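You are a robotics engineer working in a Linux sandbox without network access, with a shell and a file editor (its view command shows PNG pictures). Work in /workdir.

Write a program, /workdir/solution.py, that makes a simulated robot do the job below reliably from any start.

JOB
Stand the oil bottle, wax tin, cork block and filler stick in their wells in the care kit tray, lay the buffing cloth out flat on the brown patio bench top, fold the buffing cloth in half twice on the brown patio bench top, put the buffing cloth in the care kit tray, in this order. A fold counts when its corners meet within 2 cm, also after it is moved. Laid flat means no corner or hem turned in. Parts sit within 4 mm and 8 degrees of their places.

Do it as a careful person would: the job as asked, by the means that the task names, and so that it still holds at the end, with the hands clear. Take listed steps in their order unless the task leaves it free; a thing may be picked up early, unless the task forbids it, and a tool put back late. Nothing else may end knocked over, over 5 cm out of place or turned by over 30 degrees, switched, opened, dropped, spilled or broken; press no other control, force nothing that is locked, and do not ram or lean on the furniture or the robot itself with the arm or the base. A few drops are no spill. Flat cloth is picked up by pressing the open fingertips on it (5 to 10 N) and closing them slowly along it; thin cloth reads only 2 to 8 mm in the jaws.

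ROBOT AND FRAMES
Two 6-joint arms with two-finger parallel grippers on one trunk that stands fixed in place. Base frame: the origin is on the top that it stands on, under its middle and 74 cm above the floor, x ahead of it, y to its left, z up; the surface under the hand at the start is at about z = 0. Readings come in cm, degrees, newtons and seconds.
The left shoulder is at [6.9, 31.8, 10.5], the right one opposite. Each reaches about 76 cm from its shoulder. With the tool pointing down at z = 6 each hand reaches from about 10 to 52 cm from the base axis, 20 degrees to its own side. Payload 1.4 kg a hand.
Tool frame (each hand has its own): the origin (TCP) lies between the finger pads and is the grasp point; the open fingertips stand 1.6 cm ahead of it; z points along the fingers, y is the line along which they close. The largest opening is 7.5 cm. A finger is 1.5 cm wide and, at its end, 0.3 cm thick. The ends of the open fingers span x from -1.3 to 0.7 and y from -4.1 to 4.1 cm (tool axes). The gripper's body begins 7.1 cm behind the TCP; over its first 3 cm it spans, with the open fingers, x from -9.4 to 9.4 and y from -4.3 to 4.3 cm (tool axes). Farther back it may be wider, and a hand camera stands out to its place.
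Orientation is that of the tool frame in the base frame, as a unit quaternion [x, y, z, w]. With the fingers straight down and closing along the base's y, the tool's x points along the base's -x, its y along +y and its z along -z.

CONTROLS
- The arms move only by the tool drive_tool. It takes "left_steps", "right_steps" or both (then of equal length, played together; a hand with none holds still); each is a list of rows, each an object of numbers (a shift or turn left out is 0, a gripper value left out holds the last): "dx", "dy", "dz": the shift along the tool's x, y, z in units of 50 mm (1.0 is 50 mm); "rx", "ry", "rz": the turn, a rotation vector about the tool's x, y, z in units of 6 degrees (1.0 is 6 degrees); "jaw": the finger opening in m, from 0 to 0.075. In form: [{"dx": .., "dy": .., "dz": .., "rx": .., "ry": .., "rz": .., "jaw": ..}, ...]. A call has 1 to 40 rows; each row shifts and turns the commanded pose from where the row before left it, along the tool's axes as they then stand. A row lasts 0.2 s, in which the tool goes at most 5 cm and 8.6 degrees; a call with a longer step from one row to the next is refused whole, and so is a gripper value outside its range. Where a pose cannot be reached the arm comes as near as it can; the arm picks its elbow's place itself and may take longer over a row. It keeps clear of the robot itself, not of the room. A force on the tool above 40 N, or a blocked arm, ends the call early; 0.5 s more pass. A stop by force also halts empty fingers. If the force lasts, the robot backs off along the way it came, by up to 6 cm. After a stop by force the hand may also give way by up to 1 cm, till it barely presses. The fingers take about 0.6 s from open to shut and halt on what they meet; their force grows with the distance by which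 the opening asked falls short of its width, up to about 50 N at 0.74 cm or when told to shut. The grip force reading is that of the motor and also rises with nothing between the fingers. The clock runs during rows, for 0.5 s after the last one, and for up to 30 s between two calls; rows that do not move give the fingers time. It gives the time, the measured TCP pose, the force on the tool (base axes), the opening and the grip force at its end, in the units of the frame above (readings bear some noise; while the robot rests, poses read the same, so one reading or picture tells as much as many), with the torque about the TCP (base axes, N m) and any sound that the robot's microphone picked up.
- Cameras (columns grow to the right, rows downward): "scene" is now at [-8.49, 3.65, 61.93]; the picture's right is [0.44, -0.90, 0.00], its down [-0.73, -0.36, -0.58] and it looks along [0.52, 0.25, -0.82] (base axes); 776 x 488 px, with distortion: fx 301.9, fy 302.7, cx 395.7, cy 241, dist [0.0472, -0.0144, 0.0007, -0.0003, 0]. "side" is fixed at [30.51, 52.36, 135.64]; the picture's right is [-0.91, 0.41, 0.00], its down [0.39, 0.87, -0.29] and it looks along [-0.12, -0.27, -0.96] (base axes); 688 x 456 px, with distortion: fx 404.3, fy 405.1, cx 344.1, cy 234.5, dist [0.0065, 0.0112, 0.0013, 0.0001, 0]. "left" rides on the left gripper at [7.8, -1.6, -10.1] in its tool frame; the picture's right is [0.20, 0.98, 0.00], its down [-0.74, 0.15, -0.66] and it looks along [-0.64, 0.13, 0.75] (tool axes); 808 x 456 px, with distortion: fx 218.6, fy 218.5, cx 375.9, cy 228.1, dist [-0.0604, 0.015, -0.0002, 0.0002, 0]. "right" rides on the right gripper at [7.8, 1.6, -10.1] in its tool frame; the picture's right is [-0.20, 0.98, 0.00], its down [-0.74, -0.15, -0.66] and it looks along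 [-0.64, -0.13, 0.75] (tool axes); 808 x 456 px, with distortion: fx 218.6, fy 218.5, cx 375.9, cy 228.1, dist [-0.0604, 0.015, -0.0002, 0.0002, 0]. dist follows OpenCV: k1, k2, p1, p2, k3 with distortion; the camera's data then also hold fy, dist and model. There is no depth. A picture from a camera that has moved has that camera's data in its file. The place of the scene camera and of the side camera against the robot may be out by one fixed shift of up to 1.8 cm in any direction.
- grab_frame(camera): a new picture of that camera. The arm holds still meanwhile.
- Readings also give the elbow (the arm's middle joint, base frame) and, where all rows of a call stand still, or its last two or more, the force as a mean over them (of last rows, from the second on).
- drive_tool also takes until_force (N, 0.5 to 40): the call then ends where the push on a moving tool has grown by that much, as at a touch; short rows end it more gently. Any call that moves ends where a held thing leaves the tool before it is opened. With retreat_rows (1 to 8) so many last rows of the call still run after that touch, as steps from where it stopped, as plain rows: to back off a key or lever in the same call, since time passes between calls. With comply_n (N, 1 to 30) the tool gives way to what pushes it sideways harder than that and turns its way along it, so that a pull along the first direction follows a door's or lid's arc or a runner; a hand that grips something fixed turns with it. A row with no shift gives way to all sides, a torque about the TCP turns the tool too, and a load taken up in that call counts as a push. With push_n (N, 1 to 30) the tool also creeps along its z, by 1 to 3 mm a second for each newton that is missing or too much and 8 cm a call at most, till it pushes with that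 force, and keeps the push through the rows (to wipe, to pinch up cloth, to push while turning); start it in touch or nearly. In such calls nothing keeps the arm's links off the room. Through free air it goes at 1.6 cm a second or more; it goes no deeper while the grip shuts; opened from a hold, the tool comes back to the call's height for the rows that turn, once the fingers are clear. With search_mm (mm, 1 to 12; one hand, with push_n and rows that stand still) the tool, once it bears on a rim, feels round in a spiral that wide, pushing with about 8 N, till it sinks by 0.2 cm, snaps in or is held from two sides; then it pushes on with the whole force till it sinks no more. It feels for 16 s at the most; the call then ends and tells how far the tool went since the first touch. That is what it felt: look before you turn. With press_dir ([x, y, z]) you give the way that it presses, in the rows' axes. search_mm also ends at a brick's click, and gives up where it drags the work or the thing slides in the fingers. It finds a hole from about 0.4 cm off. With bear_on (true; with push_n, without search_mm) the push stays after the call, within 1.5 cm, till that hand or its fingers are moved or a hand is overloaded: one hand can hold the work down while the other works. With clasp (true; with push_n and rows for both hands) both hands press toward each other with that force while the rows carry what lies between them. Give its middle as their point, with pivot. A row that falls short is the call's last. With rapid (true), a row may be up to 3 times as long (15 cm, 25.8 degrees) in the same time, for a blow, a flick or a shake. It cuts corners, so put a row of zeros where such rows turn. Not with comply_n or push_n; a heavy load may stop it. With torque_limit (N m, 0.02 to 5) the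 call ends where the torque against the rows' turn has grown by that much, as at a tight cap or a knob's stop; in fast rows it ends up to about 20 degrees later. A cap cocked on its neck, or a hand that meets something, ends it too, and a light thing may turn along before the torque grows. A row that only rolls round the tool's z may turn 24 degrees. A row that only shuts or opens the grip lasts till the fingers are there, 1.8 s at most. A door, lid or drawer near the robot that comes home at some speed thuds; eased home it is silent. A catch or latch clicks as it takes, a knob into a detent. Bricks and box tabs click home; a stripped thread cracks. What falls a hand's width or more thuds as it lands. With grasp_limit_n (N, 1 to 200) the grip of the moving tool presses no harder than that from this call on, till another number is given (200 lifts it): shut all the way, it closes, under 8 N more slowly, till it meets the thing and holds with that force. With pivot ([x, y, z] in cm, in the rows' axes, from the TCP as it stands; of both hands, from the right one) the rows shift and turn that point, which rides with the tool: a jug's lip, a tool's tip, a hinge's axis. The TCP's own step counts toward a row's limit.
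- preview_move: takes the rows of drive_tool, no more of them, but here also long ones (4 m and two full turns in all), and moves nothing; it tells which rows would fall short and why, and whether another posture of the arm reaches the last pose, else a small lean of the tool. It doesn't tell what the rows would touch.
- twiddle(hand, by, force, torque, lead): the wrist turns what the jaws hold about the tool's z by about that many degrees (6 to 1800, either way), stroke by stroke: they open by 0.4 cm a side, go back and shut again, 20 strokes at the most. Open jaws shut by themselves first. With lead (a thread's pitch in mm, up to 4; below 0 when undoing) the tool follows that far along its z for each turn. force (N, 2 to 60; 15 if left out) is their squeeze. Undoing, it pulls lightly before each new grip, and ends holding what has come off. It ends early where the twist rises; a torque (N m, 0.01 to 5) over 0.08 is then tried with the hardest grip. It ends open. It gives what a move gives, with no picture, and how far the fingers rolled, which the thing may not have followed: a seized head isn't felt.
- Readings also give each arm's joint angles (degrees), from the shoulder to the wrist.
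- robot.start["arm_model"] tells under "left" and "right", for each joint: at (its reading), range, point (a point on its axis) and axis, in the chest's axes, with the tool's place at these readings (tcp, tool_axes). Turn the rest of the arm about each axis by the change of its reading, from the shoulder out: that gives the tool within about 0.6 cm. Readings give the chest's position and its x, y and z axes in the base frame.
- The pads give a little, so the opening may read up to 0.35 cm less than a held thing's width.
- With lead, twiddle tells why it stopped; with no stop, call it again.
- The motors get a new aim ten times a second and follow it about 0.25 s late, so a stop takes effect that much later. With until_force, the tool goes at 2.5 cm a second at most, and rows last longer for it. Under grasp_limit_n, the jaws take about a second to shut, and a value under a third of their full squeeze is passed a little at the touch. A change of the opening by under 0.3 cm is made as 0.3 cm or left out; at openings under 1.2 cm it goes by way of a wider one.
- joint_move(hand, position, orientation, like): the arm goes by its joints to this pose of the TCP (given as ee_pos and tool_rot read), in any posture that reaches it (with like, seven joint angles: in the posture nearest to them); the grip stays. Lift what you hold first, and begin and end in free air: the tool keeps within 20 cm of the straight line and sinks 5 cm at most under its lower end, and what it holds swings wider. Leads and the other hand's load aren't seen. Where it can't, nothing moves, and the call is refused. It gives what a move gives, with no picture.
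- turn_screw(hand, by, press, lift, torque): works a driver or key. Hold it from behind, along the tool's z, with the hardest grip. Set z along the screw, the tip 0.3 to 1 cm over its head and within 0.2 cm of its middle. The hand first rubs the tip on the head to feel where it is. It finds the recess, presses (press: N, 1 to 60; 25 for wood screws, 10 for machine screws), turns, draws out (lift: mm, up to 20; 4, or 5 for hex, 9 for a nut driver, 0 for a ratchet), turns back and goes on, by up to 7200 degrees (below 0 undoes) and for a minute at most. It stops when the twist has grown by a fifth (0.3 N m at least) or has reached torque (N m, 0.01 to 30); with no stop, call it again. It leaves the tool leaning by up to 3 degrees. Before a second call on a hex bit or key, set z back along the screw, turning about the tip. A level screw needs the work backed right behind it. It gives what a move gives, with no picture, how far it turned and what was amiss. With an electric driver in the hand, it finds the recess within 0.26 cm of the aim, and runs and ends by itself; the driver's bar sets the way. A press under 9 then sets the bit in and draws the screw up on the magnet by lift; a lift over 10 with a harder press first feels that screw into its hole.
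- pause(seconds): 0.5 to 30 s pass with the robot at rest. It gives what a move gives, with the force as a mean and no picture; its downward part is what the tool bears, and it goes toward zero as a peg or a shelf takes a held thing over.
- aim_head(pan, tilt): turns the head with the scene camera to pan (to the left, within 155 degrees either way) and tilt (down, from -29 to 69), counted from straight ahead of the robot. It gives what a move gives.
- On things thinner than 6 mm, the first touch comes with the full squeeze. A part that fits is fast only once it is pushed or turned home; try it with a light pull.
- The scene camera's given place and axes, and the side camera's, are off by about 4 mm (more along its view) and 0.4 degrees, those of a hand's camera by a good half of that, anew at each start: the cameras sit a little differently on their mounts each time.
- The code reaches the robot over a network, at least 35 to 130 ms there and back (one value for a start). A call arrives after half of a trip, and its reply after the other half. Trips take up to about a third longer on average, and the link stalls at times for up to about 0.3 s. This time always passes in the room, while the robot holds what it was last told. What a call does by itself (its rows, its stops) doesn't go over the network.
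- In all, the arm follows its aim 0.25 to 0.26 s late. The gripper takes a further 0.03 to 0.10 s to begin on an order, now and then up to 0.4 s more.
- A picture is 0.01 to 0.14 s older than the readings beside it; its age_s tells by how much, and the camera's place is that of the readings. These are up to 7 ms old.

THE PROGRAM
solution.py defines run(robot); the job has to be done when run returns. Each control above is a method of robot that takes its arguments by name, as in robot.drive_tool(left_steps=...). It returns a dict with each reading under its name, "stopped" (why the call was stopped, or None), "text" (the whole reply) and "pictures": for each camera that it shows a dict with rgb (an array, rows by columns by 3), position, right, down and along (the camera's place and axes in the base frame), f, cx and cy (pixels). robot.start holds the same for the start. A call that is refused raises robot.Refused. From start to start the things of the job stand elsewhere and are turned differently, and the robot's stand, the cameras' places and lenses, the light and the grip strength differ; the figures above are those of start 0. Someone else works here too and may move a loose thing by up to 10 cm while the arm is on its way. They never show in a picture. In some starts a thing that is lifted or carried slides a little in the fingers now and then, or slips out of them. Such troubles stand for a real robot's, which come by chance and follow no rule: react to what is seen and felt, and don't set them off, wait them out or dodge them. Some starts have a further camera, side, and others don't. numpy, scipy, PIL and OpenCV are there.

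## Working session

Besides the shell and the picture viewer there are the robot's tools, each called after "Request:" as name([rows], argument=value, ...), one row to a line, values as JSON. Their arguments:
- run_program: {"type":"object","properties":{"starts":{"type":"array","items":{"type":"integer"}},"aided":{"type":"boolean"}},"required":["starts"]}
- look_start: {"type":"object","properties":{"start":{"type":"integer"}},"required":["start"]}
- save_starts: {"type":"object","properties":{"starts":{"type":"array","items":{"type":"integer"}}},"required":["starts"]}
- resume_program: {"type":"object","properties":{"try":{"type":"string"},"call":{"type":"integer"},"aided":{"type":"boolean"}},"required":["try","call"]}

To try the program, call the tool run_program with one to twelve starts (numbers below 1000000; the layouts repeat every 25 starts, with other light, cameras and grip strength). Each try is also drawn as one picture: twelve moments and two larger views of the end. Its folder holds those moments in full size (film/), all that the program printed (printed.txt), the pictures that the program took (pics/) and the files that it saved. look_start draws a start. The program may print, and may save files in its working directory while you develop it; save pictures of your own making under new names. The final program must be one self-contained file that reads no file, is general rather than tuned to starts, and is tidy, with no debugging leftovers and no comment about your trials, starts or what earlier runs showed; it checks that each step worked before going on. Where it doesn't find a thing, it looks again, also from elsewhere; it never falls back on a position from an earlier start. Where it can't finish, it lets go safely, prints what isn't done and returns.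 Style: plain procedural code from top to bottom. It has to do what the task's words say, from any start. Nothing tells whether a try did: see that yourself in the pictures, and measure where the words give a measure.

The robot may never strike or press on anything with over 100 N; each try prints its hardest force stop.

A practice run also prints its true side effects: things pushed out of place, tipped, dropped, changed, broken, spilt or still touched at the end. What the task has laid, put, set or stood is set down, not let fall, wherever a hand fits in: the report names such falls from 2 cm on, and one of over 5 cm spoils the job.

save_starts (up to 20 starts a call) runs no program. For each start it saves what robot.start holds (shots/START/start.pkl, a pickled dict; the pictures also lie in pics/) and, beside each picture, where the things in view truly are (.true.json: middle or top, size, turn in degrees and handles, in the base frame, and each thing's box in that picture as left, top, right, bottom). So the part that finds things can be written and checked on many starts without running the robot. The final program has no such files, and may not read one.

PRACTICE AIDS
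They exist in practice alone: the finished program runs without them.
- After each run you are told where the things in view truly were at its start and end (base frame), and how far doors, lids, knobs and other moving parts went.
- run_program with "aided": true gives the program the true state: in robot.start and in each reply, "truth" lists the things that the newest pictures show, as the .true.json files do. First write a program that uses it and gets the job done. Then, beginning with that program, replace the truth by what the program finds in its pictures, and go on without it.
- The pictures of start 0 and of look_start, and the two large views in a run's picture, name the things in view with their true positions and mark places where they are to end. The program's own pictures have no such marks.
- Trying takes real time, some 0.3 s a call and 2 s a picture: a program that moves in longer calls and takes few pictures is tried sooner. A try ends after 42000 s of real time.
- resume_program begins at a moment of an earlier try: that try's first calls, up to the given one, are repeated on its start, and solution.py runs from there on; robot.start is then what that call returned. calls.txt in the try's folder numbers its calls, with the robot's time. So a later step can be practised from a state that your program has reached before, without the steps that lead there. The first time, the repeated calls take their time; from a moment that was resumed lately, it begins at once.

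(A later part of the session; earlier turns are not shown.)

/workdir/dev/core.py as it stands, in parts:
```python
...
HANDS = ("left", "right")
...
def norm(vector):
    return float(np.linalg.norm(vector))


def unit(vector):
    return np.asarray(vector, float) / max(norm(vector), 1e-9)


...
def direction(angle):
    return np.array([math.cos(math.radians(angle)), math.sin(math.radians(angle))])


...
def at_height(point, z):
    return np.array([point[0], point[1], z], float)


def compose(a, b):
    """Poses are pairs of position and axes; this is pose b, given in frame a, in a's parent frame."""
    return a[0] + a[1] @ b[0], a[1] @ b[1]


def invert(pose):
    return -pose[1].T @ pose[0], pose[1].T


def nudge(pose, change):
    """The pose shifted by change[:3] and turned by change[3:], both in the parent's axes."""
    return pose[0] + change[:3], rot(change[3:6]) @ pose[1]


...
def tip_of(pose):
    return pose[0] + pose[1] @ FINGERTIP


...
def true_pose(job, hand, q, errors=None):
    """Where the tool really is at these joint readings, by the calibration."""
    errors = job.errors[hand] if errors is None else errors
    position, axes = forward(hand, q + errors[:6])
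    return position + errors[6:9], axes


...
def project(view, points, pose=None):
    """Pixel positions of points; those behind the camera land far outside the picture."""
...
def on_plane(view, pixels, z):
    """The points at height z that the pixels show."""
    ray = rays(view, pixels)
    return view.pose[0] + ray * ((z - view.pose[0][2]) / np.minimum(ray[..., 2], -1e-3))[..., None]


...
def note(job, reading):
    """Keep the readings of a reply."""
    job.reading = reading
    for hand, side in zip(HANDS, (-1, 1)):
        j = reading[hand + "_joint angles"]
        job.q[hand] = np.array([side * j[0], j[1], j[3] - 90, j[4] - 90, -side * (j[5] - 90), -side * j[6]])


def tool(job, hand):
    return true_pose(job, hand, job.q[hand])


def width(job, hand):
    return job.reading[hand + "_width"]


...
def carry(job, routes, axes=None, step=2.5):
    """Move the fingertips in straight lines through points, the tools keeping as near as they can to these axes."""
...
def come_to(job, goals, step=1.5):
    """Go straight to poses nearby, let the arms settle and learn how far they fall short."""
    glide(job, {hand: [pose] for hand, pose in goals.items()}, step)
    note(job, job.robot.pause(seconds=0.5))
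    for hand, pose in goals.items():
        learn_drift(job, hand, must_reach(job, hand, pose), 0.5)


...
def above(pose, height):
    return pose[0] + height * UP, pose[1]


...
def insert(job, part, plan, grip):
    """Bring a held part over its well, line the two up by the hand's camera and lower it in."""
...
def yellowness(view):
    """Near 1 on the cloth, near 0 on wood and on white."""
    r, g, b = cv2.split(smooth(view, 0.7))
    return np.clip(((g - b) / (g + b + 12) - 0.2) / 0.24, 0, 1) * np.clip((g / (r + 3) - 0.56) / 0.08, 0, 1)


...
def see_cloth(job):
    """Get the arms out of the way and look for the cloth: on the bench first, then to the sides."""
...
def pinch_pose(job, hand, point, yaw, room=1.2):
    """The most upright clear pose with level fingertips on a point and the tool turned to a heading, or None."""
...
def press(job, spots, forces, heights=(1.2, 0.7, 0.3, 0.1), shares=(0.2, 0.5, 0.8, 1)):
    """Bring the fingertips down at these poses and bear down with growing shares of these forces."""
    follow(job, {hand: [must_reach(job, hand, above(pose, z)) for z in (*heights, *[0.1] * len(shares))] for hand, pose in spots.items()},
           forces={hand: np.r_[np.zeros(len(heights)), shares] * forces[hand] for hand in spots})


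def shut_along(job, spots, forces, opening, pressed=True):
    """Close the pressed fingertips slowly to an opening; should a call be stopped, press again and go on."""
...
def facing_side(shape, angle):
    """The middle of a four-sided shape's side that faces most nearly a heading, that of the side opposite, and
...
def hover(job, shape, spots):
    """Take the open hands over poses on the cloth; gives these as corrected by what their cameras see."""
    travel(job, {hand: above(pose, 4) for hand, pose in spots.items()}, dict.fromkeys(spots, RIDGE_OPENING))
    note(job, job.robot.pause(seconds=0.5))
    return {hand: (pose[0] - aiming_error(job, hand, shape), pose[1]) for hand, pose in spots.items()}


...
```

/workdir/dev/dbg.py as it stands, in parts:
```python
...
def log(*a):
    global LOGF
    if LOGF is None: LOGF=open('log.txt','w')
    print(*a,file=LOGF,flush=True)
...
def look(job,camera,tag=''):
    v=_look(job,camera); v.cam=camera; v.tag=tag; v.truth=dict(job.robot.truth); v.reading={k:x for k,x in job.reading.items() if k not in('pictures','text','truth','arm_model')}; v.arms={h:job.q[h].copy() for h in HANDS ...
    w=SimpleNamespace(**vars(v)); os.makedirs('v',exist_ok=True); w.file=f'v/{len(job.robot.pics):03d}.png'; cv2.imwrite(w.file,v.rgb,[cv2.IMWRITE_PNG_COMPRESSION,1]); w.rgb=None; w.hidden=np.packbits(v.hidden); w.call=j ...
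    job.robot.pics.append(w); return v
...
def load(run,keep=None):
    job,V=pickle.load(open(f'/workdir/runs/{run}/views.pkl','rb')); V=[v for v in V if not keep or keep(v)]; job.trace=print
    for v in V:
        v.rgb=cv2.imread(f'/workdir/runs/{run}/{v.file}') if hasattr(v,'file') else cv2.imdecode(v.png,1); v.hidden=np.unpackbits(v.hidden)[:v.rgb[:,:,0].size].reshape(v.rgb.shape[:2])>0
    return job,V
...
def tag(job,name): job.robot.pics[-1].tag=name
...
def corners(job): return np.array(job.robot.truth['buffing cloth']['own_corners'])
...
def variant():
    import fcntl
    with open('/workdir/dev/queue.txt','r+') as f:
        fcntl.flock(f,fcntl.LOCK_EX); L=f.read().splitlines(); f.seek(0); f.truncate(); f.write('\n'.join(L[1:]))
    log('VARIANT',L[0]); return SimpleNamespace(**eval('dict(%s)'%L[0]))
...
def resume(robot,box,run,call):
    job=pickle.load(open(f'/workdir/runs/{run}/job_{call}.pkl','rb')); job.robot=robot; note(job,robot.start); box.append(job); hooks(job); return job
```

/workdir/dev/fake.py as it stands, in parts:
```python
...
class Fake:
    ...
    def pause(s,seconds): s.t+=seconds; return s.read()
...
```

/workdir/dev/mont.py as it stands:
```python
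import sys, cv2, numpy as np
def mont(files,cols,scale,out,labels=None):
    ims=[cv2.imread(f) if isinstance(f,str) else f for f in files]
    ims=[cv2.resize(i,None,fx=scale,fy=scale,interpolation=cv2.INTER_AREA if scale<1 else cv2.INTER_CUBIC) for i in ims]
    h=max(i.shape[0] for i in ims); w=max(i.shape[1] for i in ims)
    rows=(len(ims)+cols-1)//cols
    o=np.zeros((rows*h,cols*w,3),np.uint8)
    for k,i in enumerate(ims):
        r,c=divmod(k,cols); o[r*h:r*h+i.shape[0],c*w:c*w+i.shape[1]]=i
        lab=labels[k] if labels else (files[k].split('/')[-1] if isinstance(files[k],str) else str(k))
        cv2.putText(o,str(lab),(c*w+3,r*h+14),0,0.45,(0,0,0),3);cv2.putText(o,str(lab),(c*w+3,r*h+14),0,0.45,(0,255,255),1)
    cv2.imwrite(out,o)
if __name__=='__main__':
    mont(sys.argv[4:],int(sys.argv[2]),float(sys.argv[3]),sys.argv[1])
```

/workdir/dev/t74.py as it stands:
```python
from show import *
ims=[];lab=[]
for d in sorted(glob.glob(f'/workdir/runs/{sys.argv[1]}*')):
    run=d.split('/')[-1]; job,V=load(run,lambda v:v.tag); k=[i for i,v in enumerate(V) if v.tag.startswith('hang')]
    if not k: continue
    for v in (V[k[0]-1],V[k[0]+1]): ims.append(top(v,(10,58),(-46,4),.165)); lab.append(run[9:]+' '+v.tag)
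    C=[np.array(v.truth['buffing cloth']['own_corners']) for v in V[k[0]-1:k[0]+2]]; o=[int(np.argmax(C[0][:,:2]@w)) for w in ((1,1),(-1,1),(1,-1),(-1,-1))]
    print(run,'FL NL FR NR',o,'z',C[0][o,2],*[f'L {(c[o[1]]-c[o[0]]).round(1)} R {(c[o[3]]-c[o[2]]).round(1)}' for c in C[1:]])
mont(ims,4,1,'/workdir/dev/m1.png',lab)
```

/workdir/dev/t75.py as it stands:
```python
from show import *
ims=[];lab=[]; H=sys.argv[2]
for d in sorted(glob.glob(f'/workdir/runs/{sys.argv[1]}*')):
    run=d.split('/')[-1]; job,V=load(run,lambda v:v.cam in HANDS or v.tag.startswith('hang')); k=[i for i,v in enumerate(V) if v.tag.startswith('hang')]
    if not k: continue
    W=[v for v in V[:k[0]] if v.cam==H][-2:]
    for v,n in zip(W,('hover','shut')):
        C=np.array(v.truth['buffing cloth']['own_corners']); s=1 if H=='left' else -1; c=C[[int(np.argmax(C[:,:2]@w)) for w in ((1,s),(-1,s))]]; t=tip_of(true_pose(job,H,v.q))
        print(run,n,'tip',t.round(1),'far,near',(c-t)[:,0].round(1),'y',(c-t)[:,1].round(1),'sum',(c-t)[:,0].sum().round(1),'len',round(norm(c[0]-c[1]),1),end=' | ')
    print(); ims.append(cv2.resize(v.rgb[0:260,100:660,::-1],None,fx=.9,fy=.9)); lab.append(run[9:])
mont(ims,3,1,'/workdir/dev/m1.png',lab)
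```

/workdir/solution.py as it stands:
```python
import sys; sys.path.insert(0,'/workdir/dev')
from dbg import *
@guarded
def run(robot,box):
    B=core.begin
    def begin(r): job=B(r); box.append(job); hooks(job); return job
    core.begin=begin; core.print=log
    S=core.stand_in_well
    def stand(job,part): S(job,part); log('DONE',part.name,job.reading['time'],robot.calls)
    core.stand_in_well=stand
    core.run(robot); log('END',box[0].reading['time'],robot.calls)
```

```bash
cd /workdir/dev; cat show.py raw.py sum.sh; python3 t74.py 115; python3 t75.py 115 left; python3 t75.py 115 right; python3 - <<'E'
from dbg import *
job,V=load('115_start127',lambda v:v.tag.startswith('hang'))
print(V[0].truth['buffing cloth'])
E
```

```text
"""show.py run[,run] [tagfilter] : top views of the logged scene/side pictures"""
import sys; sys.path.insert(0,'/workdir/dev')
from dbg import *
from mont import mont
import glob
def top(v,xs=(5,65),ys=(-58,12),cell=.22,z=0.2):
    G=grid_points(xs,ys,cell,z)[::-1,::-1]; im=sample(v.rgb.astype(np.float32),project(v,G)).astype(np.uint8)[:,:,::-1].copy()
    t=v.truth.get('buffing cloth')
    if t:
        for k,p in enumerate(t['own_corners']):
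            p=on_plane(v,project(v,np.array(p,float)),z); c=(int((G[0,0,1]-p[1])/cell),int((G[0,0,0]-p[0])/cell)); cv2.circle(im,c,2,(0,0,255),-1); cv2.putText(im,str(k),(c[0]+3,c[1]),0,.4,(255,0,0),1)
    for h,p in getattr(v,'spots',{}).items():
        a,b=[tip_of(p)+s*2*p[1][:,1] for s in (1,-1)]; cv2.line(im,*[(int((G[0,0,1]-q[1])/cell),int((G[0,0,0]-q[0])/cell)) for q in (a,b)],(0,160,0) if h=='left' else (255,0,255),2)
    return im
if __name__=='__main__':
    ims=[];lab=[]; tags=sys.argv[2].split(',') if len(sys.argv)>2 else None
    for d in sorted(sum([glob.glob(f'/workdir/runs/{r}*') for r in sys.argv[1].split(',')],[])):
        run=d.split('/')[-1]; job,V=load(run,lambda v:v.tag)
        for v in V:
            if v.tag and (not tags or any(v.tag.startswith(t) for t in tags)):
                if v.cam=='side': v.pose=v.given[0]+job.scene_error[:3],v.given[1]
                ims.append(top(v) if v.cam not in HANDS else cv2.resize(v.rgb[20:340,170:580,::-1],(319,273))); lab.append(run[9:]+' '+v.tag)
    mont(ims,int(sys.argv[3]) if len(sys.argv)>3 else min(5,len(ims)),float(sys.argv[4]) if len(sys.argv)>4 else 1,'/workdir/dev/m1.png',lab)
"""raw.py run tags cols scale [crop x0,y0,x1,y1]: the logged pictures as they are, true corners marked"""
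from show import *
ims=[];lab=[]; tags=sys.argv[2].split(','); crop=eval(sys.argv[5]) if len(sys.argv)>5 else None
for d in sorted(sum([glob.glob(f'/workdir/runs/{r}*') for r in sys.argv[1].split(',')],[])):
    run=d.split('/')[-1]; job,V=load(run,lambda v:v.tag)
    for v in V:
        if v.tag and any(v.tag.startswith(t) for t in tags):
            im=v.rgb[:,:,::-1].copy(); t=v.truth.get('buffing cloth')
            for k,p in enumerate(t['own_corners']):
                c=tuple(int(x) for x in project(v,np.array(p,float))); cv2.circle(im,c,1,(0,0,255),-1); cv2.putText(im,str(k),(c[0]+5,c[1]),0,.35,(255,0,0),1)
            if crop: im=im[crop[1]:crop[3],crop[0]:crop[2]]
            else: im=cv2.resize(im,(776,460))
            ims.append(im); lab.append(run[9:]+' '+v.tag)
mont(ims,int(sys.argv[3]),float(sys.argv[4]),'/workdir/dev/m1.png',lab)
#!/bin/bash
for f in /workdir/runs/$1*/log.txt; do echo "== $(dirname $f | sed 's/.*\///') parts $(grep DONE $f | tail -1 | cut -d' ' -f4-) : $(grep '^@.* flat' $f | sed 's/.*open \([0-9.]*\).*/\1/' | tr '\n' ' ')"; grep -e '^@' $f | grep -B1 -e ' hang ' | head -1 | cut -c1-150;  grep -e '^@' -e TROUBLE -e FAILED -e Error -e Stopped -e balance $f | grep -v '^@.* flat' | uniq -c | sed 's/^ *1 //' | cut -c1-190; done
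115_start125 FL NL FR NR [2, 1, 3, 0] z [0.9 0.1 0.1 0.1] L [-0.6 -0.4 -0.3] R [-0.8 -0.2 -0.3] L [-0.3 -0.5 -0.5] R [-1.4 -0.3 -0.1]
115_start126 FL NL FR NR [3, 2, 0, 1] z [0.1 0.1 0.5 0.2] L [-0.2  0.5 -0.4] R [-1.7  0.4 -0.9] L [-1.1  1.   0. ] R [ 0.4  0.5 -0.6]
115_start127 FL NL FR NR [0, 3, 1, 2] z [0.2 0.3 0.7 0.3] L [-2.1  1.4  2.8] R [-2.3  1.6 -0.7] L [-3.8  1.8  0. ] R [-1.   1.6 -0.5]
115_start128 FL NL FR NR [0, 1, 3, 2] z [0.1 0.1 2.2 0.1] L [-1.1 -0.6 -0.6] R [-2.8 -1.  -1.7] L [-0.2 -0.1 -0.1] R [ 1.7 -1.4 -2.2]
115_start129 FL NL FR NR [0, 1, 3, 2] z [0.1 0.1 0.2 0.1] L [-0.9  0.8  1.5] R [-3.5  1.2 -0.9] L [-2.6  1.   0. ] R [-0.1  1.1 -0.3]
115_start130 FL NL FR NR [1, 2, 0, 3] z [0.1 0.1 0.1 0.1] L [0.5 0.8 2.2] R [ 0.8  2.5 -0.8] L [-3.4  1.9  0.6] R [-0.5  1.7  0. ]
115_start134 FL NL FR NR [1, 0, 2, 3] z [1.4 0.1 0.7 0.3] L [-2.9  3.5 -1.1] R [-2.4  1.5 -0.8] L [-1.8  4.  -1.4] R [-1.1  1.6 -0.5]
115_start135 FL NL FR NR [2, 3, 1, 0] z [0.1 0.1 0.1 0.7] L [0.2 0.8 2.5] R [-1.4  1.5 -0.3] L [-2.9  0.8 -0.2] R [-1.3  1.3  0. ]
115_start125 hover tip [36.5 -1.6  4.7] far,near [ 17.6 -16.9] y [0.9 1.7] sum 0.7 len 34.5 | 115_start125 shut tip [36.1 -2.3  0.5] far,near [ 16.3 -15.4] y [2.  2.4] sum 0.8 len 31.7 | 
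115_start126 hover tip [37.7 -1.3  4.5] far,near [ 16.7 -16.5] y [1.1 3.3] sum 0.2 len 33.3 | 115_start126 shut tip [37.7 -1.2  0. ] far,near [ 15.6 -16. ] y [1.3 3.1] sum -0.5 len 31.7 | 
115_start127 hover tip [39.3 -1.9  4.5] far,near [ 17.1 -17.7] y [2.  2.7] sum -0.6 len 34.8 | 115_start127 shut tip [38.8 -1.4  0.1] far,near [ 16.3 -15.4] y [1.6 2.6] sum 0.9 len 31.7 | 
115_start128 hover tip [36.7 -2.3  4.5] far,near [ 16.7 -17.6] y [2.2 0.6] sum -0.9 len 34.3 | 115_start128 shut tip [36.1 -2.5  0.1] far,near [ 15.9 -16. ] y [2.6 1.1] sum -0.0 len 31.9 | 
115_start129 hover tip [38.2 -0.9  4.5] far,near [ 16.9 -16.8] y [0.3 2.2] sum 0.1 len 33.8 | 115_start129 shut tip [37.5 -1.3  0.2] far,near [ 13.8 -14.7] y [2.3 3.1] sum -0.8 len 28.5 | 
115_start130 hover tip [40.1 -1.6  4. ] far,near [ 17.4 -17.9] y [0.8 2.9] sum -0.6 len 35.4 | 115_start130 shut tip [39.  -1.6  0.2] far,near [ 16.7 -15. ] y [1.1 3.1] sum 1.6 len 31.8 | 
115_start134 hover tip [37.3  1.1  4.4] far,near [ 15.4 -16.6] y [-1.9  2.2] sum -1.1 len 32.3 | 115_start134 shut tip [37.   0.4 -0. ] far,near [ 14.5 -13.8] y [-1.1  3.7] sum 0.8 len 28.7 | 
115_start135 hover tip [37.  -1.7  4.4] far,near [ 16.8 -16.9] y [1.7 2.5] sum -0.2 len 33.7 | 115_start135 shut tip [36.2 -1.8 -0.1] far,near [ 15.6 -14.6] y [2.5 2.8] sum 1.0 len 30.2 | 
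115_start125 hover tip [ 36.1 -33.3   3.8] far,near [ 17.8 -17.3] y [-2.3 -1.9] sum 0.5 len 35.1 | 115_start125 shut tip [ 35.1 -33.5  -0.3] far,near [ 17.  -15.1] y [-2.4 -1.9] sum 1.9 len 32.1 | 
115_start126 hover tip [ 37.4 -31.9   4.2] far,near [ 16.4 -18.2] y [-3.  -1.2] sum -1.8 len 34.6 | 115_start126 shut tip [ 35.6 -32.7  -0.3] far,near [ 16.8 -15.1] y [-2.4 -0.9] sum 1.8 len 31.9 | 
115_start127 hover tip [ 39.3 -33.3   3.8] far,near [ 16.7 -18.2] y [-1.4 -0.6] sum -1.4 len 34.9 | 115_start127 shut tip [ 37.3 -32.8  -0.3] far,near [ 16.8 -14.9] y [-2.3 -1.2] sum 1.9 len 31.7 | 
115_start128 hover tip [ 37.8 -33.3   3.9] far,near [ 15.5 -17.7] y [ 0.  -2.9] sum -2.1 len 33.4 | 115_start128 shut tip [ 36.4 -33.8  -0.3] far,near [ 14.8 -15.2] y [ 0.2 -2.8] sum -0.4 len 30.2 | 
115_start129 hover tip [ 37.4 -32.    3.8] far,near [ 16.4 -17.2] y [-3.  -1.2] sum -0.9 len 33.6 | 115_start129 shut tip [ 36.6 -32.   -0.3] far,near [ 16.3 -15.5] y [-2.2 -1.4] sum 0.8 len 31.8 | 
115_start130 hover tip [ 39.1 -33.4   3.9] far,near [ 17.2 -18. ] y [-2.2 -0.4] sum -0.7 len 35.2 | 115_start130 shut tip [ 37.6 -33.2  -0.3] far,near [ 17.1 -15. ] y [-2.6 -0.9] sum 2.0 len 32.1 | 
115_start134 hover tip [ 36.9 -30.4   3.8] far,near [ 17.9 -16.8] y [-3.2 -1.4] sum 1.2 len 34.7 | 115_start134 shut tip [ 35.2 -30.8  -0.3] far,near [ 17.6 -14.4] y [-3.1 -0.5] sum 3.1 len 32.1 | 
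115_start135 hover tip [ 37.2 -33.8   4.1] far,near [ 16.5 -18.2] y [-1.2 -0.4] sum -1.7 len 34.7 | 115_start135 shut tip [ 35.  -33.1  -0.1] far,near [ 17.3 -14.9] y [-1.7 -1.2] sum 2.5 len 32.2 | 
{'name': 'buffing cloth', 'centre': [51.8, -19.4, 10.4], 'corners': [[53.4, -37.6, 2.8], [53.3, -2.6, 0.9], [49.9, -1.7, 15.2], [51.2, -37.1, 19.6]], 'top_z': 19.6, 'own_corners': [[53.3, -2.6, 0.9], [53.4, -37.6, 2.8], [51.1, -36.0, 2.1], [51.2, -1.2, 3.7]], 'lies_open': 0.11}
```

```bash
cd /workdir/dev; python3 t74.py 115 >/dev/null; cp m1.png m2.png; python3 raw.py 115 hang 3 0.8
```

```text
(no output)
```

View /workdir/dev/m1.png

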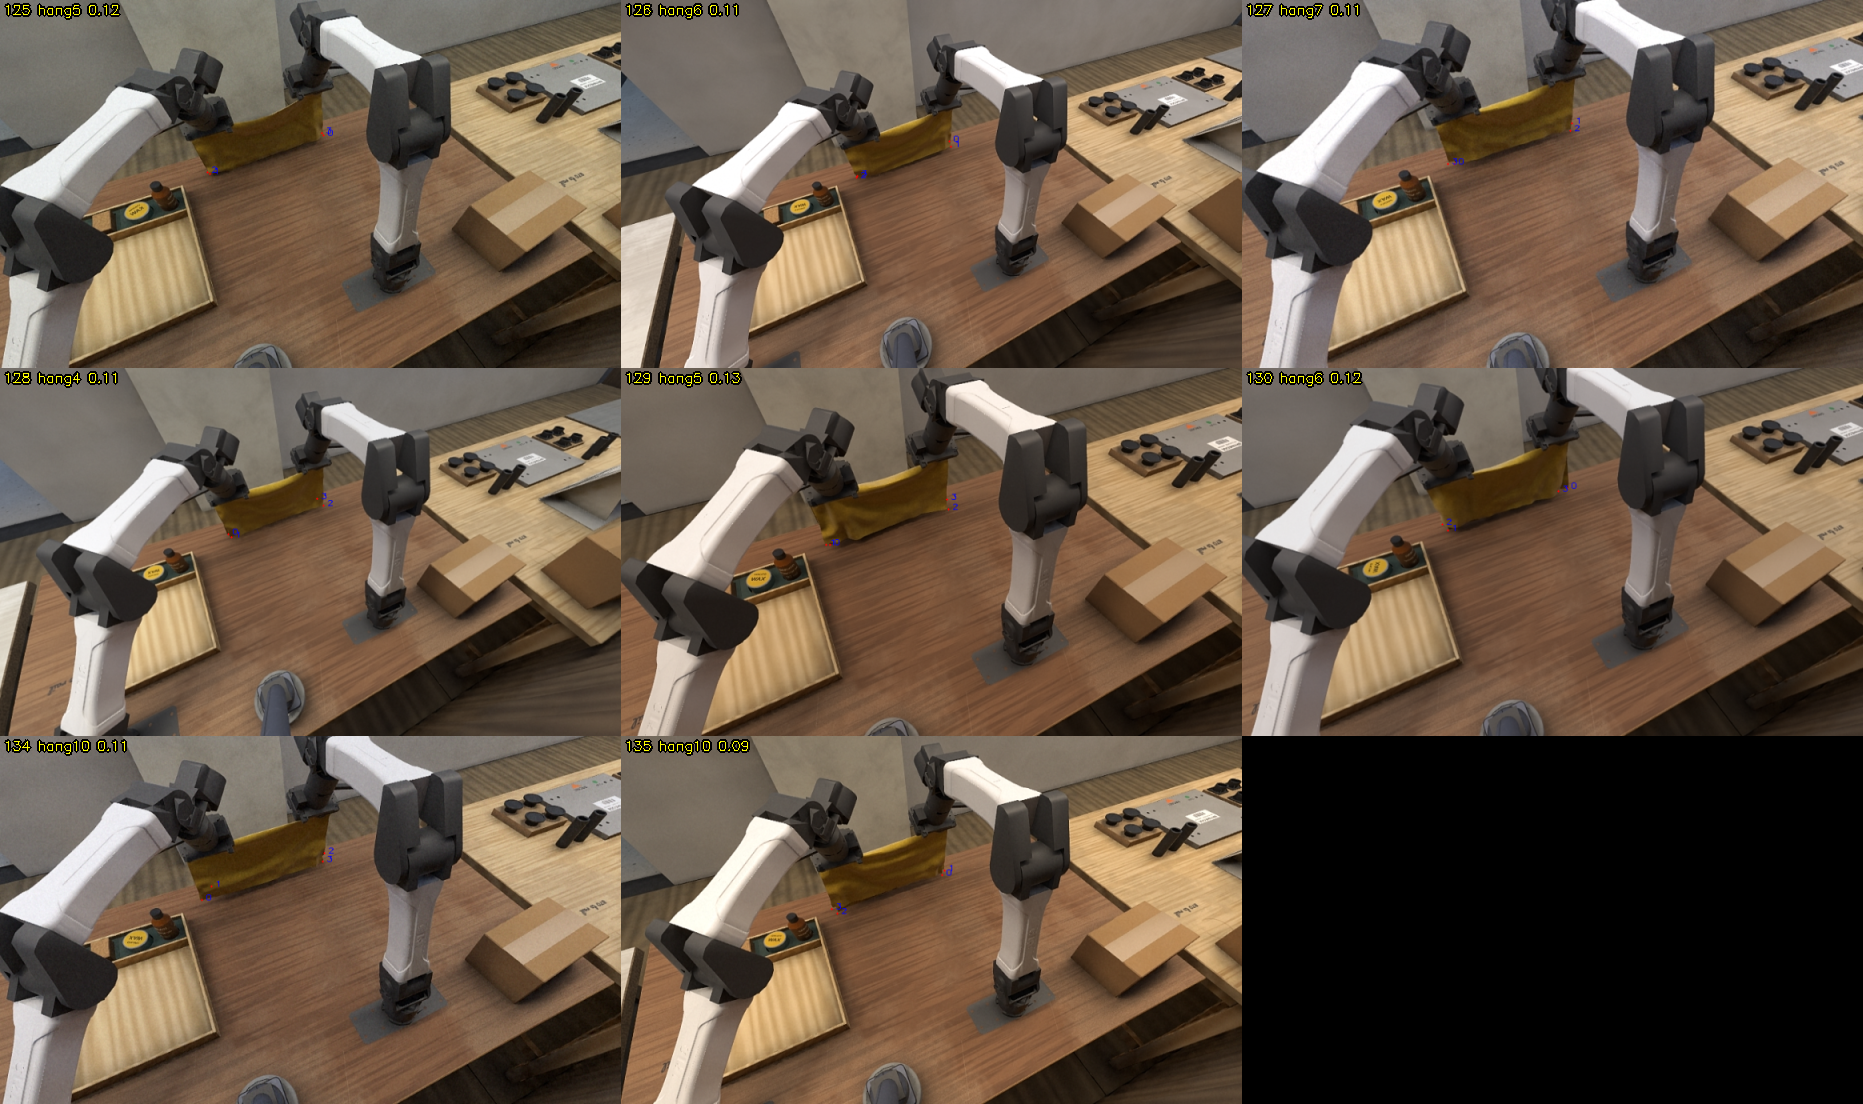

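View /workdir/dev/m2.png

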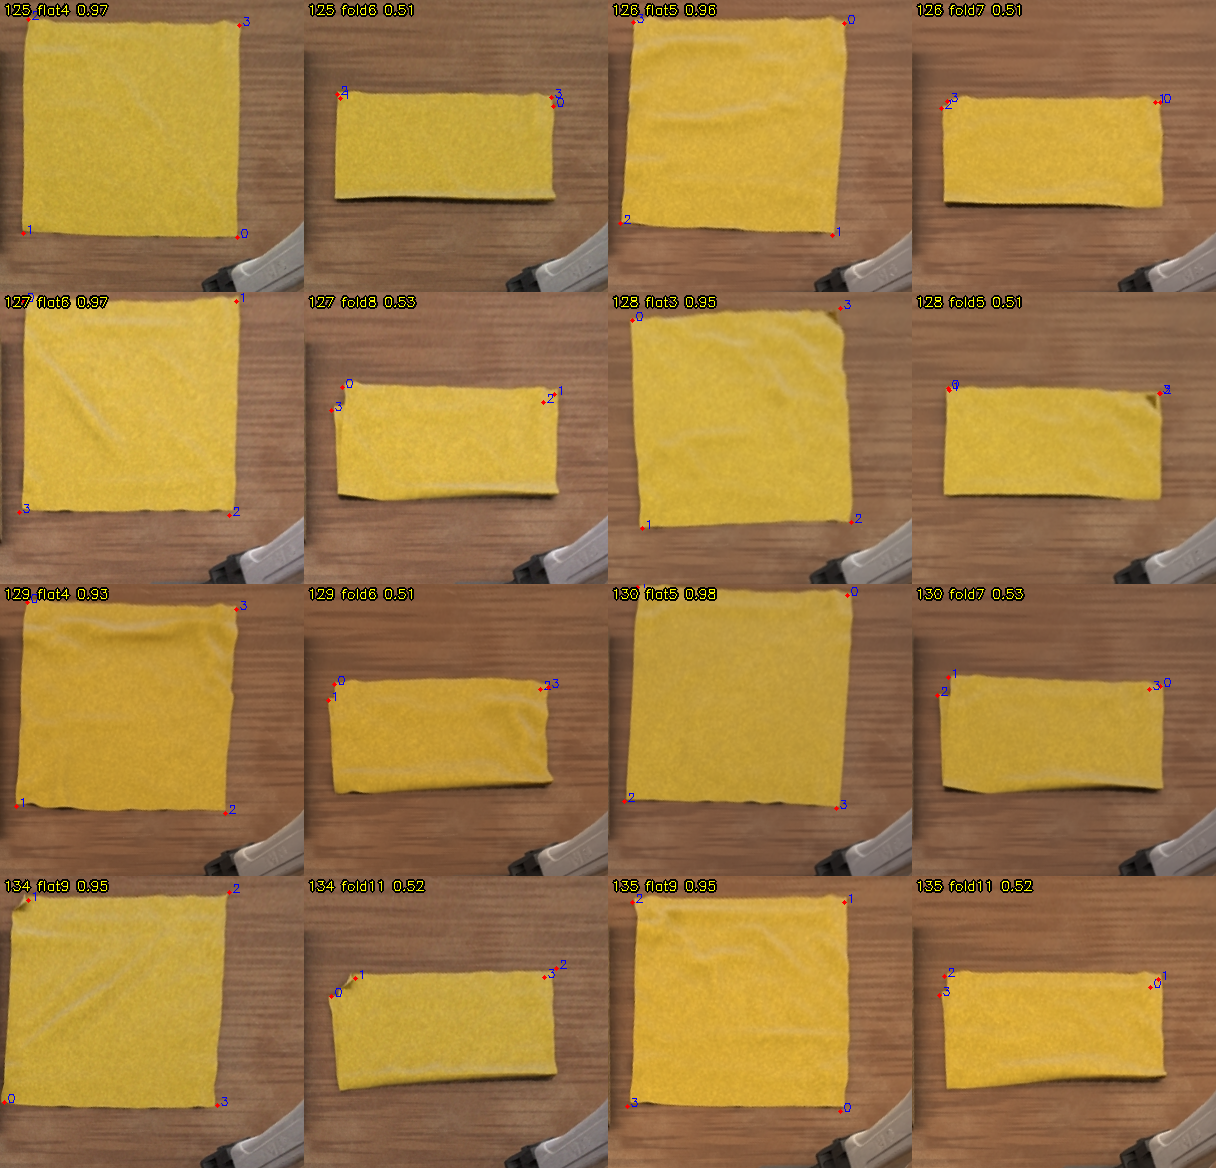

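```bash
cd /workdir/dev; cat > t76.py <<'E'
from show import *
ims=[];lab=[]; H=sys.argv[2]
for d in sorted(glob.glob(f'/workdir/runs/{sys.argv[1]}*')):
    run=d.split('/')[-1]; job,V=load(run,lambda v:v.cam in HANDS or v.tag.startswith('hang')); k=[i for i,v in enumerate(V) if v.tag.startswith('hang')]
    if not k: continue
    W=[v for v in V[:k[0]] if v.cam==H][-2:]
    for v,n in zip(W,('hover','shut')):
        C=np.array(v.truth['buffing cloth']['own_corners']); s=1 if H=='left' else -1
        m=(yellowness(v)>.5).astype(np.uint8); cs=[c[:,0] for c in cv2.findContours(m,cv2.RETR_EXTERNAL,cv2.CHAIN_APPROX_NONE)[0] if cv2.contourArea(c)>2500]; P=np.concatenate(cs).astype(float)
        G=on_plane(v,P,.15); pix=[]
        for c in C:
            near=np.linalg.norm(G-c,axis=1)<5; u=unit(c-C.mean(0))
            pix.append(P[near][np.argmax(G[near]@u)] if near.any() else (np.nan,np.nan))
        pix=np.array(pix); ok=~np.isnan(pix[:,0])&(C[:,2]<.8); R=v.pose; tip=tip_of(true_pose(job,H,v.q))
        f=lambda x:np.r_[(project(v,C[ok],nudge(R,x))-pix[ok]).ravel()/1.5,x/(1.5,1.5,.6,2,2,2)]
        x=least_squares(f,np.zeros(6),loss='soft_l1').x; t=compose(nudge(R,x),compose(invert(R),(tip,np.eye(3))))[0]
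        c=C[[int(np.argmax(C[:,:2]@w)) for w in ((1,s),(-1,s))]]
        print(run[9:],n,'err',(t-tip).round(1),'rot',x[3:].round(1),'res',np.abs(f(x)[:-6]).max().round(1),ok.sum(),'far,near',(c-t)[:,0].round(1),'sum',(c-t)[:,0].sum().round(1),'in',(c-t)[:,1].mean().round(1),end=' | ')
    print()
E
python3 t76.py 115 left; python3 t76.py 115 right; grep -h -A12 "flat.*call 315" ../runs/115_start127/log.txt | cut -c1-200;  grep -h -A12 "flat.*call 287" ../runs/115_start130/log.txt | cut -c1-200
```

```text
125 hover err [-0.4  0.7 -0. ] rot [ 0.3  0.2 -0.4] res 0.0 1 far,near [ 18.  -16.5] sum 1.5 in 0.6 | 125 shut err [-0.   1.3  0.4] rot [-0.1 -0.4 -0.3] res 0.0 2 far,near [ 16.3 -15.4] sum 0.9 in 0.9 | 
126 hover err [1.8 1.9 2.8] rot [-0.3 -0.8  1.5] res 0.2 2 far,near [ 14.9 -18.3] sum -3.5 in 0.3 | 126 shut err [-0.   1.4  0. ] rot [0.3 1.1 1.8] res 0.1 2 far,near [ 15.6 -16. ] sum -0.4 in 0.8 | 
127 hover err [-0.7  0.6  0. ] rot [ 0.2  0.4 -0.3] res 0.0 2 far,near [ 17.8 -17. ] sum 0.7 in 1.8 | 127 shut err [-0.7  3.9 -0.2] rot [ 0.6 -0.  -0.8] res 0.1 1 far,near [ 17.  -14.7] sum 2.2 in -1.8 | 
128 hover err [ 0.2  0.4 -0.2] rot [ 0.4 -0.2 -0.2] res 0.0 2 far,near [ 16.5 -17.8] sum -1.3 in 1.0 | 128 shut err [1.2 1.2 0.9] rot [-0.3 -0.8  0.7] res 0.1 2 far,near [ 14.8 -17.1] sum -2.4 in 0.6 | 
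129 hover err [-0.2  0.6 -0. ] rot [ 0.3  0.1 -0.3] res 0.0 1 far,near [ 17.1 -16.6] sum 0.5 in 0.7 | 129 shut err [-0.2  0.7  0.2] rot [ 0.  -0.1 -0.3] res 0.0 2 far,near [ 14.  -14.5] sum -0.4 in 2.0 | 
130 hover err [1.4 1.7 2.7] rot [-0.4 -1.4 -0.1] res 0.2 2 far,near [ 16.  -19.3] sum -3.4 in 0.1 | 130 shut err [1.2 2.5 2.5] rot [-0.5 -1.   0.5] res 0.2 2 far,near [ 15.4 -16.3] sum -0.9 in -0.4 | 
134 hover err [ 0.1  0.3 -0. ] rot [ 0.2 -0.1 -0.1] res 0.0 1 far,near [ 15.3 -16.7] sum -1.4 in -0.1 | 134 shut err [-1.3  1.8 -0. ] rot [ 0.4  0.4 -0.6] res 0.0 1 far,near [ 15.8 -12.5] sum 3.3 in -0.5 | 
135 hover err [-0.4  0.6  0. ] rot [ 0.2  0.1 -0.6] res 0.0 2 far,near [ 17.2 -16.5] sum 0.6 in 1.5 | 135 shut err [-0.3  0.8  0.2] rot [ 0.   0.  -0.1] res 0.0 2 far,near [ 15.9 -14.3] sum 1.5 in 1.8 | 
125 hover err [ 0.8 -0.5  0.1] rot [-0.1 -0.7 -0.1] res 0.0 2 far,near [ 17.  -18.1] sum -1.1 in -1.6 | 125 shut err [ 1.1 -1.4  0. ] rot [-0.3 -0.2 -1.9] res 0.1 2 far,near [ 15.9 -16.2] sum -0.3 in -0.8 | 
126 hover err [ 0.6 -0.3  0.3] rot [ 0.1 -0.4 -0.5] res 0.1 2 far,near [ 15.8 -18.8] sum -3.0 in -1.7 | 126 shut err [ 0.9 -0.2  0.3] rot [ 0.1 -1.  -0. ] res 0.0 2 far,near [ 15.9 -16. ] sum -0.1 in -1.4 | 
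127 hover err [ 0.6 -1.1  0.8] rot [ 0.2 -0.8  0.3] res 0.1 2 far,near [ 16.1 -18.8] sum -2.6 in 0.1 | 127 shut err [ 1.  -1.8  0.5] rot [ 0.1 -0.5 -0.9] res 0.1 2 far,near [ 15.8 -15.9] sum -0.1 in 0.0 | 
128 hover err [ 0.4 -0.3 -0.1] rot [-0.2 -0.4  0.1] res 0.0 1 far,near [ 15.1 -18.1] sum -3.0 in -1.2 | 128 shut err [ 0.4 -0.5 -0.1] rot [-0.3 -0.4  0.1] res 0.0 1 far,near [ 14.4 -15.6] sum -1.2 in -0.8 | 
129 hover err [ 0.3 -0.3  0.3] rot [ 0.1 -0.3 -0. ] res 0.1 2 far,near [ 16.1 -17.5] sum -1.4 in -1.8 | 129 shut err [ 0.1 -0.4 -0.1] rot [-0.2 -0.1  0.1] res 0.0 1 far,near [ 16.2 -15.6] sum 0.6 in -1.4 | 
130 hover err [ 0.6 -0.4  0.4] rot [ 0.2 -0.4 -0.5] res 0.1 2 far,near [ 16.6 -18.6] sum -2.0 in -1.0 | 130 shut err [ 1.2 -0.9  0.8] rot [ 0.3 -1.1 -0.6] res 0.1 2 far,near [ 15.8 -16.3] sum -0.5 in -0.9 | 
134 hover err [ 0.9 -0.6  0.6] rot [ 0.1 -1.  -0.1] res 0.1 2 far,near [ 17.1 -17.6] sum -0.6 in -1.7 | 134 shut err [ 0.8 -1.   0.4] rot [-0.  -2.2  1.2] res 0.1 2 far,near [ 16.8 -15.2] sum 1.6 in -0.9 | 
135 hover err [ 0.5 -0.7  0.4] rot [ 0.1 -0.5 -0.1] res 0.1 2 far,near [ 15.9 -18.8] sum -2.8 in -0.0 | 135 shut err [ 0.8 -0.9  0.3] rot [ 0.1 -1.2  0.4] res 0.1 2 far,near [ 16.6 -15.6] sum 0.9 in -0.5 | 
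@6 flat call 315 t 556 open 0.97 cover 0.97 sides [34.1 34.4 33.7 34.7] gaps [0.3 0.5 0.2 0.1]
   C [[56.4, 0.1, 0.2], [56.0, -34.7, 0.7], [21.1, -33.9, 0.3], [21.6, 0.8, 0.3]]
aim left [ 0.03 -0.13 -0.06] [ 0.01 -0.02 -0.09] 64 0.4
aim right [ 1.34 -0.13  0.1 ] [ 0.05 -0.11  0.01] 66 0.5
  press {'left': 7.0, 'right': 7.0} (array([-0.2,  0.2,  0.1]), [1.5, -3.4, 10.0]) (array([-0.5, -0. , -0.4]), [2.1, -0.2, 7.0])
  press {'left': 4.0, 'right': 4.0} (array([-0.1,  0.2,  0.1]), [5.4, -5.6, 10.0]) (array([-0.6,  0.1, -0.3]), [2.2, -0.1, 5.0])
  pinch left [38.9 -1.6] yaw -90 tilt 4 off [-0.2  0.2  0.1] w 0.2
  pinch right [ 37.8 -32.9] yaw -270 tilt 0 off [-0.6  0.1 -0.3] w 0.2
  balance left -15.4 14.0
  balance right -15.6 15.7
@7 hang call 330 t 580 open 0.11 pairs [ 2.9  3.8 33.5 34.8 35.1 36.5] w [0.2, 0.2]
   C [[53.3, -2.6, 0.9], [53.4, -37.6, 2.8], [51.1, -36.0, 2.1], [51.2, -1.2, 3.7]]
@8 fold call 335 t 594 open 0.53 cover 0.51 sides [18.9 35.3 16.4 36.7] gaps [2.  1.  1.7 0.3] pairs [ 2.   4.2 33.3 34.8 35.  36.7] w [4.0, 4.0]
@5 flat call 287 t 512 open 0.98 cover 1.00 sides [34.8 35.1 34.5 35. ] gaps [0.6 0.2 0.1 0.8]
   C [[56.3, -35.6, 0.1], [57.5, -0.8, 0.1], [22.2, 1.3, 0.1], [21.1, -33.8, 0.1]]
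aim left [0.72 0.35 1.03] [-0.17 -0.22 -0.47] 63 0.3
aim right [ 0.99 -0.19  0.15] [ 0.03 -0.11 -0.21] 69 0.3
  press {'left': 7.0, 'right': 7.0} (array([-0.1,  0.1,  0.2]), [5.1, -3.9, 13.4]) (array([-0.3, -0.1, -0.3]), [1.3, 0.3, 7.3])
  press {'left': 4.0, 'right': 4.0} (array([-0.2,  0.2,  0.3]), [1.1, -3.0, 7.1]) (array([-0.3,  0.1, -0.3]), [-0.3, -1.0, 7.5])
  pinch left [39.2 -2. ] yaw -92 tilt 4 off [-0.2  0.2  0.2] w 0.21
  pinch right [ 37.9 -33.3] yaw 88 tilt 0 off [-0.3  0.1 -0.3] w 0.21
  balance left -14.3 15.4
  balance right -15.6 15.5
@6 hang call 302 t 536 open 0.12 pairs [ 2.4  2.7 32.4 33.2 34.9 35.7] w [0.21, 0.21]
   C [[52.8, -37.5, 2.6], [52.6, -2.6, 1.0], [53.1, -1.8, 3.2], [53.6, -35.0, 1.8]]
@7 fold call 307 t 550 open 0.53 cover 0.51 sides [20.1 36.3 15.4 36.2] gaps [1.9 2.7 0.2 0.3] pairs [ 1.8  3.9 33.3 34.9 35.1 36.9] w [4.0, 4.0]
```

```bash
cd /workdir/dev; cat > x_t1.py <<'E'
import sys; sys.path.insert(0,'/workdir/dev')
from dbg import *
def stage(job,name,o,cams=('left','right','scene')):
    note(job,job.robot.pause(seconds=.5))
    for c in cams: look(job,c,name)
    C=corners(job)[o]; s=''
    for h,k in (('left',0),('right',2)):
        t=tip_of(tool(job,h)); s+=f' | {h[0]} tip {t.round(1)} far {(C[k]-t).round(1)} near {(C[k+1]-t).round(1)} sum {(C[k]+C[k+1]-2*t)[0]:.1f} w {width(job,h)}'
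    log(name,s)
@guarded
def run(robot,box):
    v=variant(); job=resume(robot,box,v.run,v.call); shape=see_cloth(job); C=corners(job); o=[int(np.argmax(C[:,:2]@w)) for w in ((1,1),(-1,1),(1,-1),(-1,-1))]
    left,right,angle=facing_side(shape,90); line=angle-180; X=direction(line+90)
    spots={"left":pinch_pose(job,"left",left+v.inl*direction(line)+v.bl*X,line),"right":pinch_pose(job,"right",right-1.6*direction(line)+v.br*X,angle)}
    spots=hover(job,shape,spots)
    come_to(job,{h:above(p,1.6) for h,p in spots.items()}); stage(job,'over',o)
    F=dict.fromkeys(HANDS,v.f); press(job,spots,F); stage(job,'press',o)
    shut_along(job,spots,F,1.3); stage(job,'half',o); shut_along(job,spots,dict.fromkeys(spots,4.0),0,False); stage(job,'shut',o)
    for z in (3,7,12,19):
        carry(job,{h:[at_height(tip_of(p),z)] for h,p in spots.items()},step=2); stage(job,f'z{z}',o)
E
echo "run='115_start130',call=287,bl=0,br=0,f=7.,inl=1.6" > queue.txt; cp x_t1.py ../solution.py
```

```text
(no output)
```

Request:
resume_program(try="115_start130", call=287, aided=true)

```text
start 130: the program ran to its end; ended at 557 s after 47 calls; force stops 0; side effects: ck cloth is still touched; picture: runs/116_start130/film.png
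truly, at the start (base frame, cm): worktop oil bottle middle [50.2, 34.7, 5.2], turned 119.0 degrees; wax tin middle [39.8, -10.5, 1.9], turned -20.0 degrees; cork block middle [54.2, 0.0, 1.9], turned 137.0 degrees; filler stick middle [59.3, 22.9, 3.4], turned 0.0 degrees; buffing cloth middle [9.4, 66.1, 2.1], its own corners [[22.5, 68.5, 0.4], [10.2, 70.7, 0.1], [-3.1, 69.0, 0.1], [5.3, 56.1, 0.1]], 20% lying open; brown patio bench top top [27.0, -15.0, 0.0], turned -90.0 degrees; care kit tray top [28.6, 17.0, 0.6], turned -90.0 degrees; care kit tray middle [32.5, 17.0, 1.8], turned 90.0 degrees
truly, at the end (base frame, cm): worktop oil bottle middle [44.7, 8.1, 5.8], turned 55.0 degrees; wax tin middle [44.5, 14.8, 2.5], turned -19.0 degrees; cork block middle [44.6, 21.9, 2.5], turned -90.0 degrees; filler stick middle [44.7, 26.8, 4.0], turned -13.0 degrees; buffing cloth middle [38.2, -17.6, 11.2], its own corners [[38.3, -36.0, 3.3], [41.4, -1.4, 1.9], [39.6, -1.7, 4.3], [38.5, -33.5, 3.0]], 10% lying open; brown patio bench top top [27.0, -15.0, 0.0], turned -90.0 degrees; care kit tray top [28.6, 17.0, 0.6], turned -90.0 degrees; care kit tray middle [32.5, 17.0, 1.8], turned 90.0 degrees
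```

```bash
cd /workdir; grep -v '^  press' runs/116_start130/log.txt | cut -c1-260; cd dev; python3 raw.py 116 press,half,shut,z3,z7,z12 3 0.8
```

```text
VARIANT run='115_start130',call=287,bl=0,br=0,f=7.,inl=1.6
aim left [0.8  0.32 1.03] [-0.15 -0.21 -0.56] 64 0.3
aim right [ 1.04 -0.2   0.17] [ 0.02 -0.09 -0.24] 67 0.3
over  | l tip [39.3 -1.7  1. ] far [18.2  0.9 -0.9] near [-17.1   3.   -0.9] sum 1.0 w 4.46 | r tip [ 38.1 -33.2   1.5] far [18.2 -2.4 -1.4] near [-17.   -0.6  -1.4] sum 1.2 w 4.46
press  | l tip [39.1 -1.9  0.2] far [18.4  1.1 -0.1] near [-16.8   3.3  -0.1] sum 1.7 w 4.44 | r tip [ 37.4 -33.3  -0.3] far [18.9 -2.3  0.4] near [-16.3  -0.5   0.4] sum 2.5 w 4.44
half  | l tip [38.8 -1.9  0.2] far [16.9  1.4 -0.1] near [-15.1   3.3  -0.1] sum 1.9 w 1.22 | r tip [ 37.3 -33.3  -0.3] far [17.4 -2.4  0.4] near [-14.7  -0.8   0.4] sum 2.7 w 1.2
shut  | l tip [38.9 -1.7  0.2] far [16.8  1.2 -0.1] near [-15.1   3.2  -0.1] sum 1.6 w 0.21 | r tip [ 37.5 -33.2  -0.3] far [17.1 -2.6  0.4] near [-15.   -0.9   0.4] sum 2.1 w 0.21
z3  | l tip [39.1 -2.1  3.9] far [16.4  1.3 -3.8] near [-13.9   3.6  -3.8] sum 2.5 w 0.21 | r tip [ 37.5 -33.4   2.8] far [16.5 -2.7 -2.7] near [-14.6  -0.5  -2.7] sum 1.8 w 0.21
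z7  | l tip [39.3 -1.7  7.2] far [14.4  0.2 -7.1] near [-12.2   3.1  -7.1] sum 2.2 w 0.21 | r tip [ 37.7 -33.2   6.8] far [13.9 -3.  -6.7] near [-12.9  -0.6  -6.7] sum 1.1 w 0.21
z12  | l tip [39.2 -2.1 12. ] far [ 10.4   0.2 -11.9] near [ -7.3   3.3 -11.9] sum 3.1 w 0.21 | r tip [ 37.7 -33.2  11.7] far [  9.   -3.2 -11.6] near [ -8.4  -0.9 -11.6] sum 0.6 w 0.21
z19  | l tip [39.  -1.8 19.2] far [  2.4   0.4 -17.3] near [  0.6  -0.  -14.9] sum 3.0 w 0.21 | r tip [ 37.8 -33.1  18.9] far [  0.5  -2.9 -15.6] near [  0.7  -0.4 -15.9] sum 1.2 w 0.21
```

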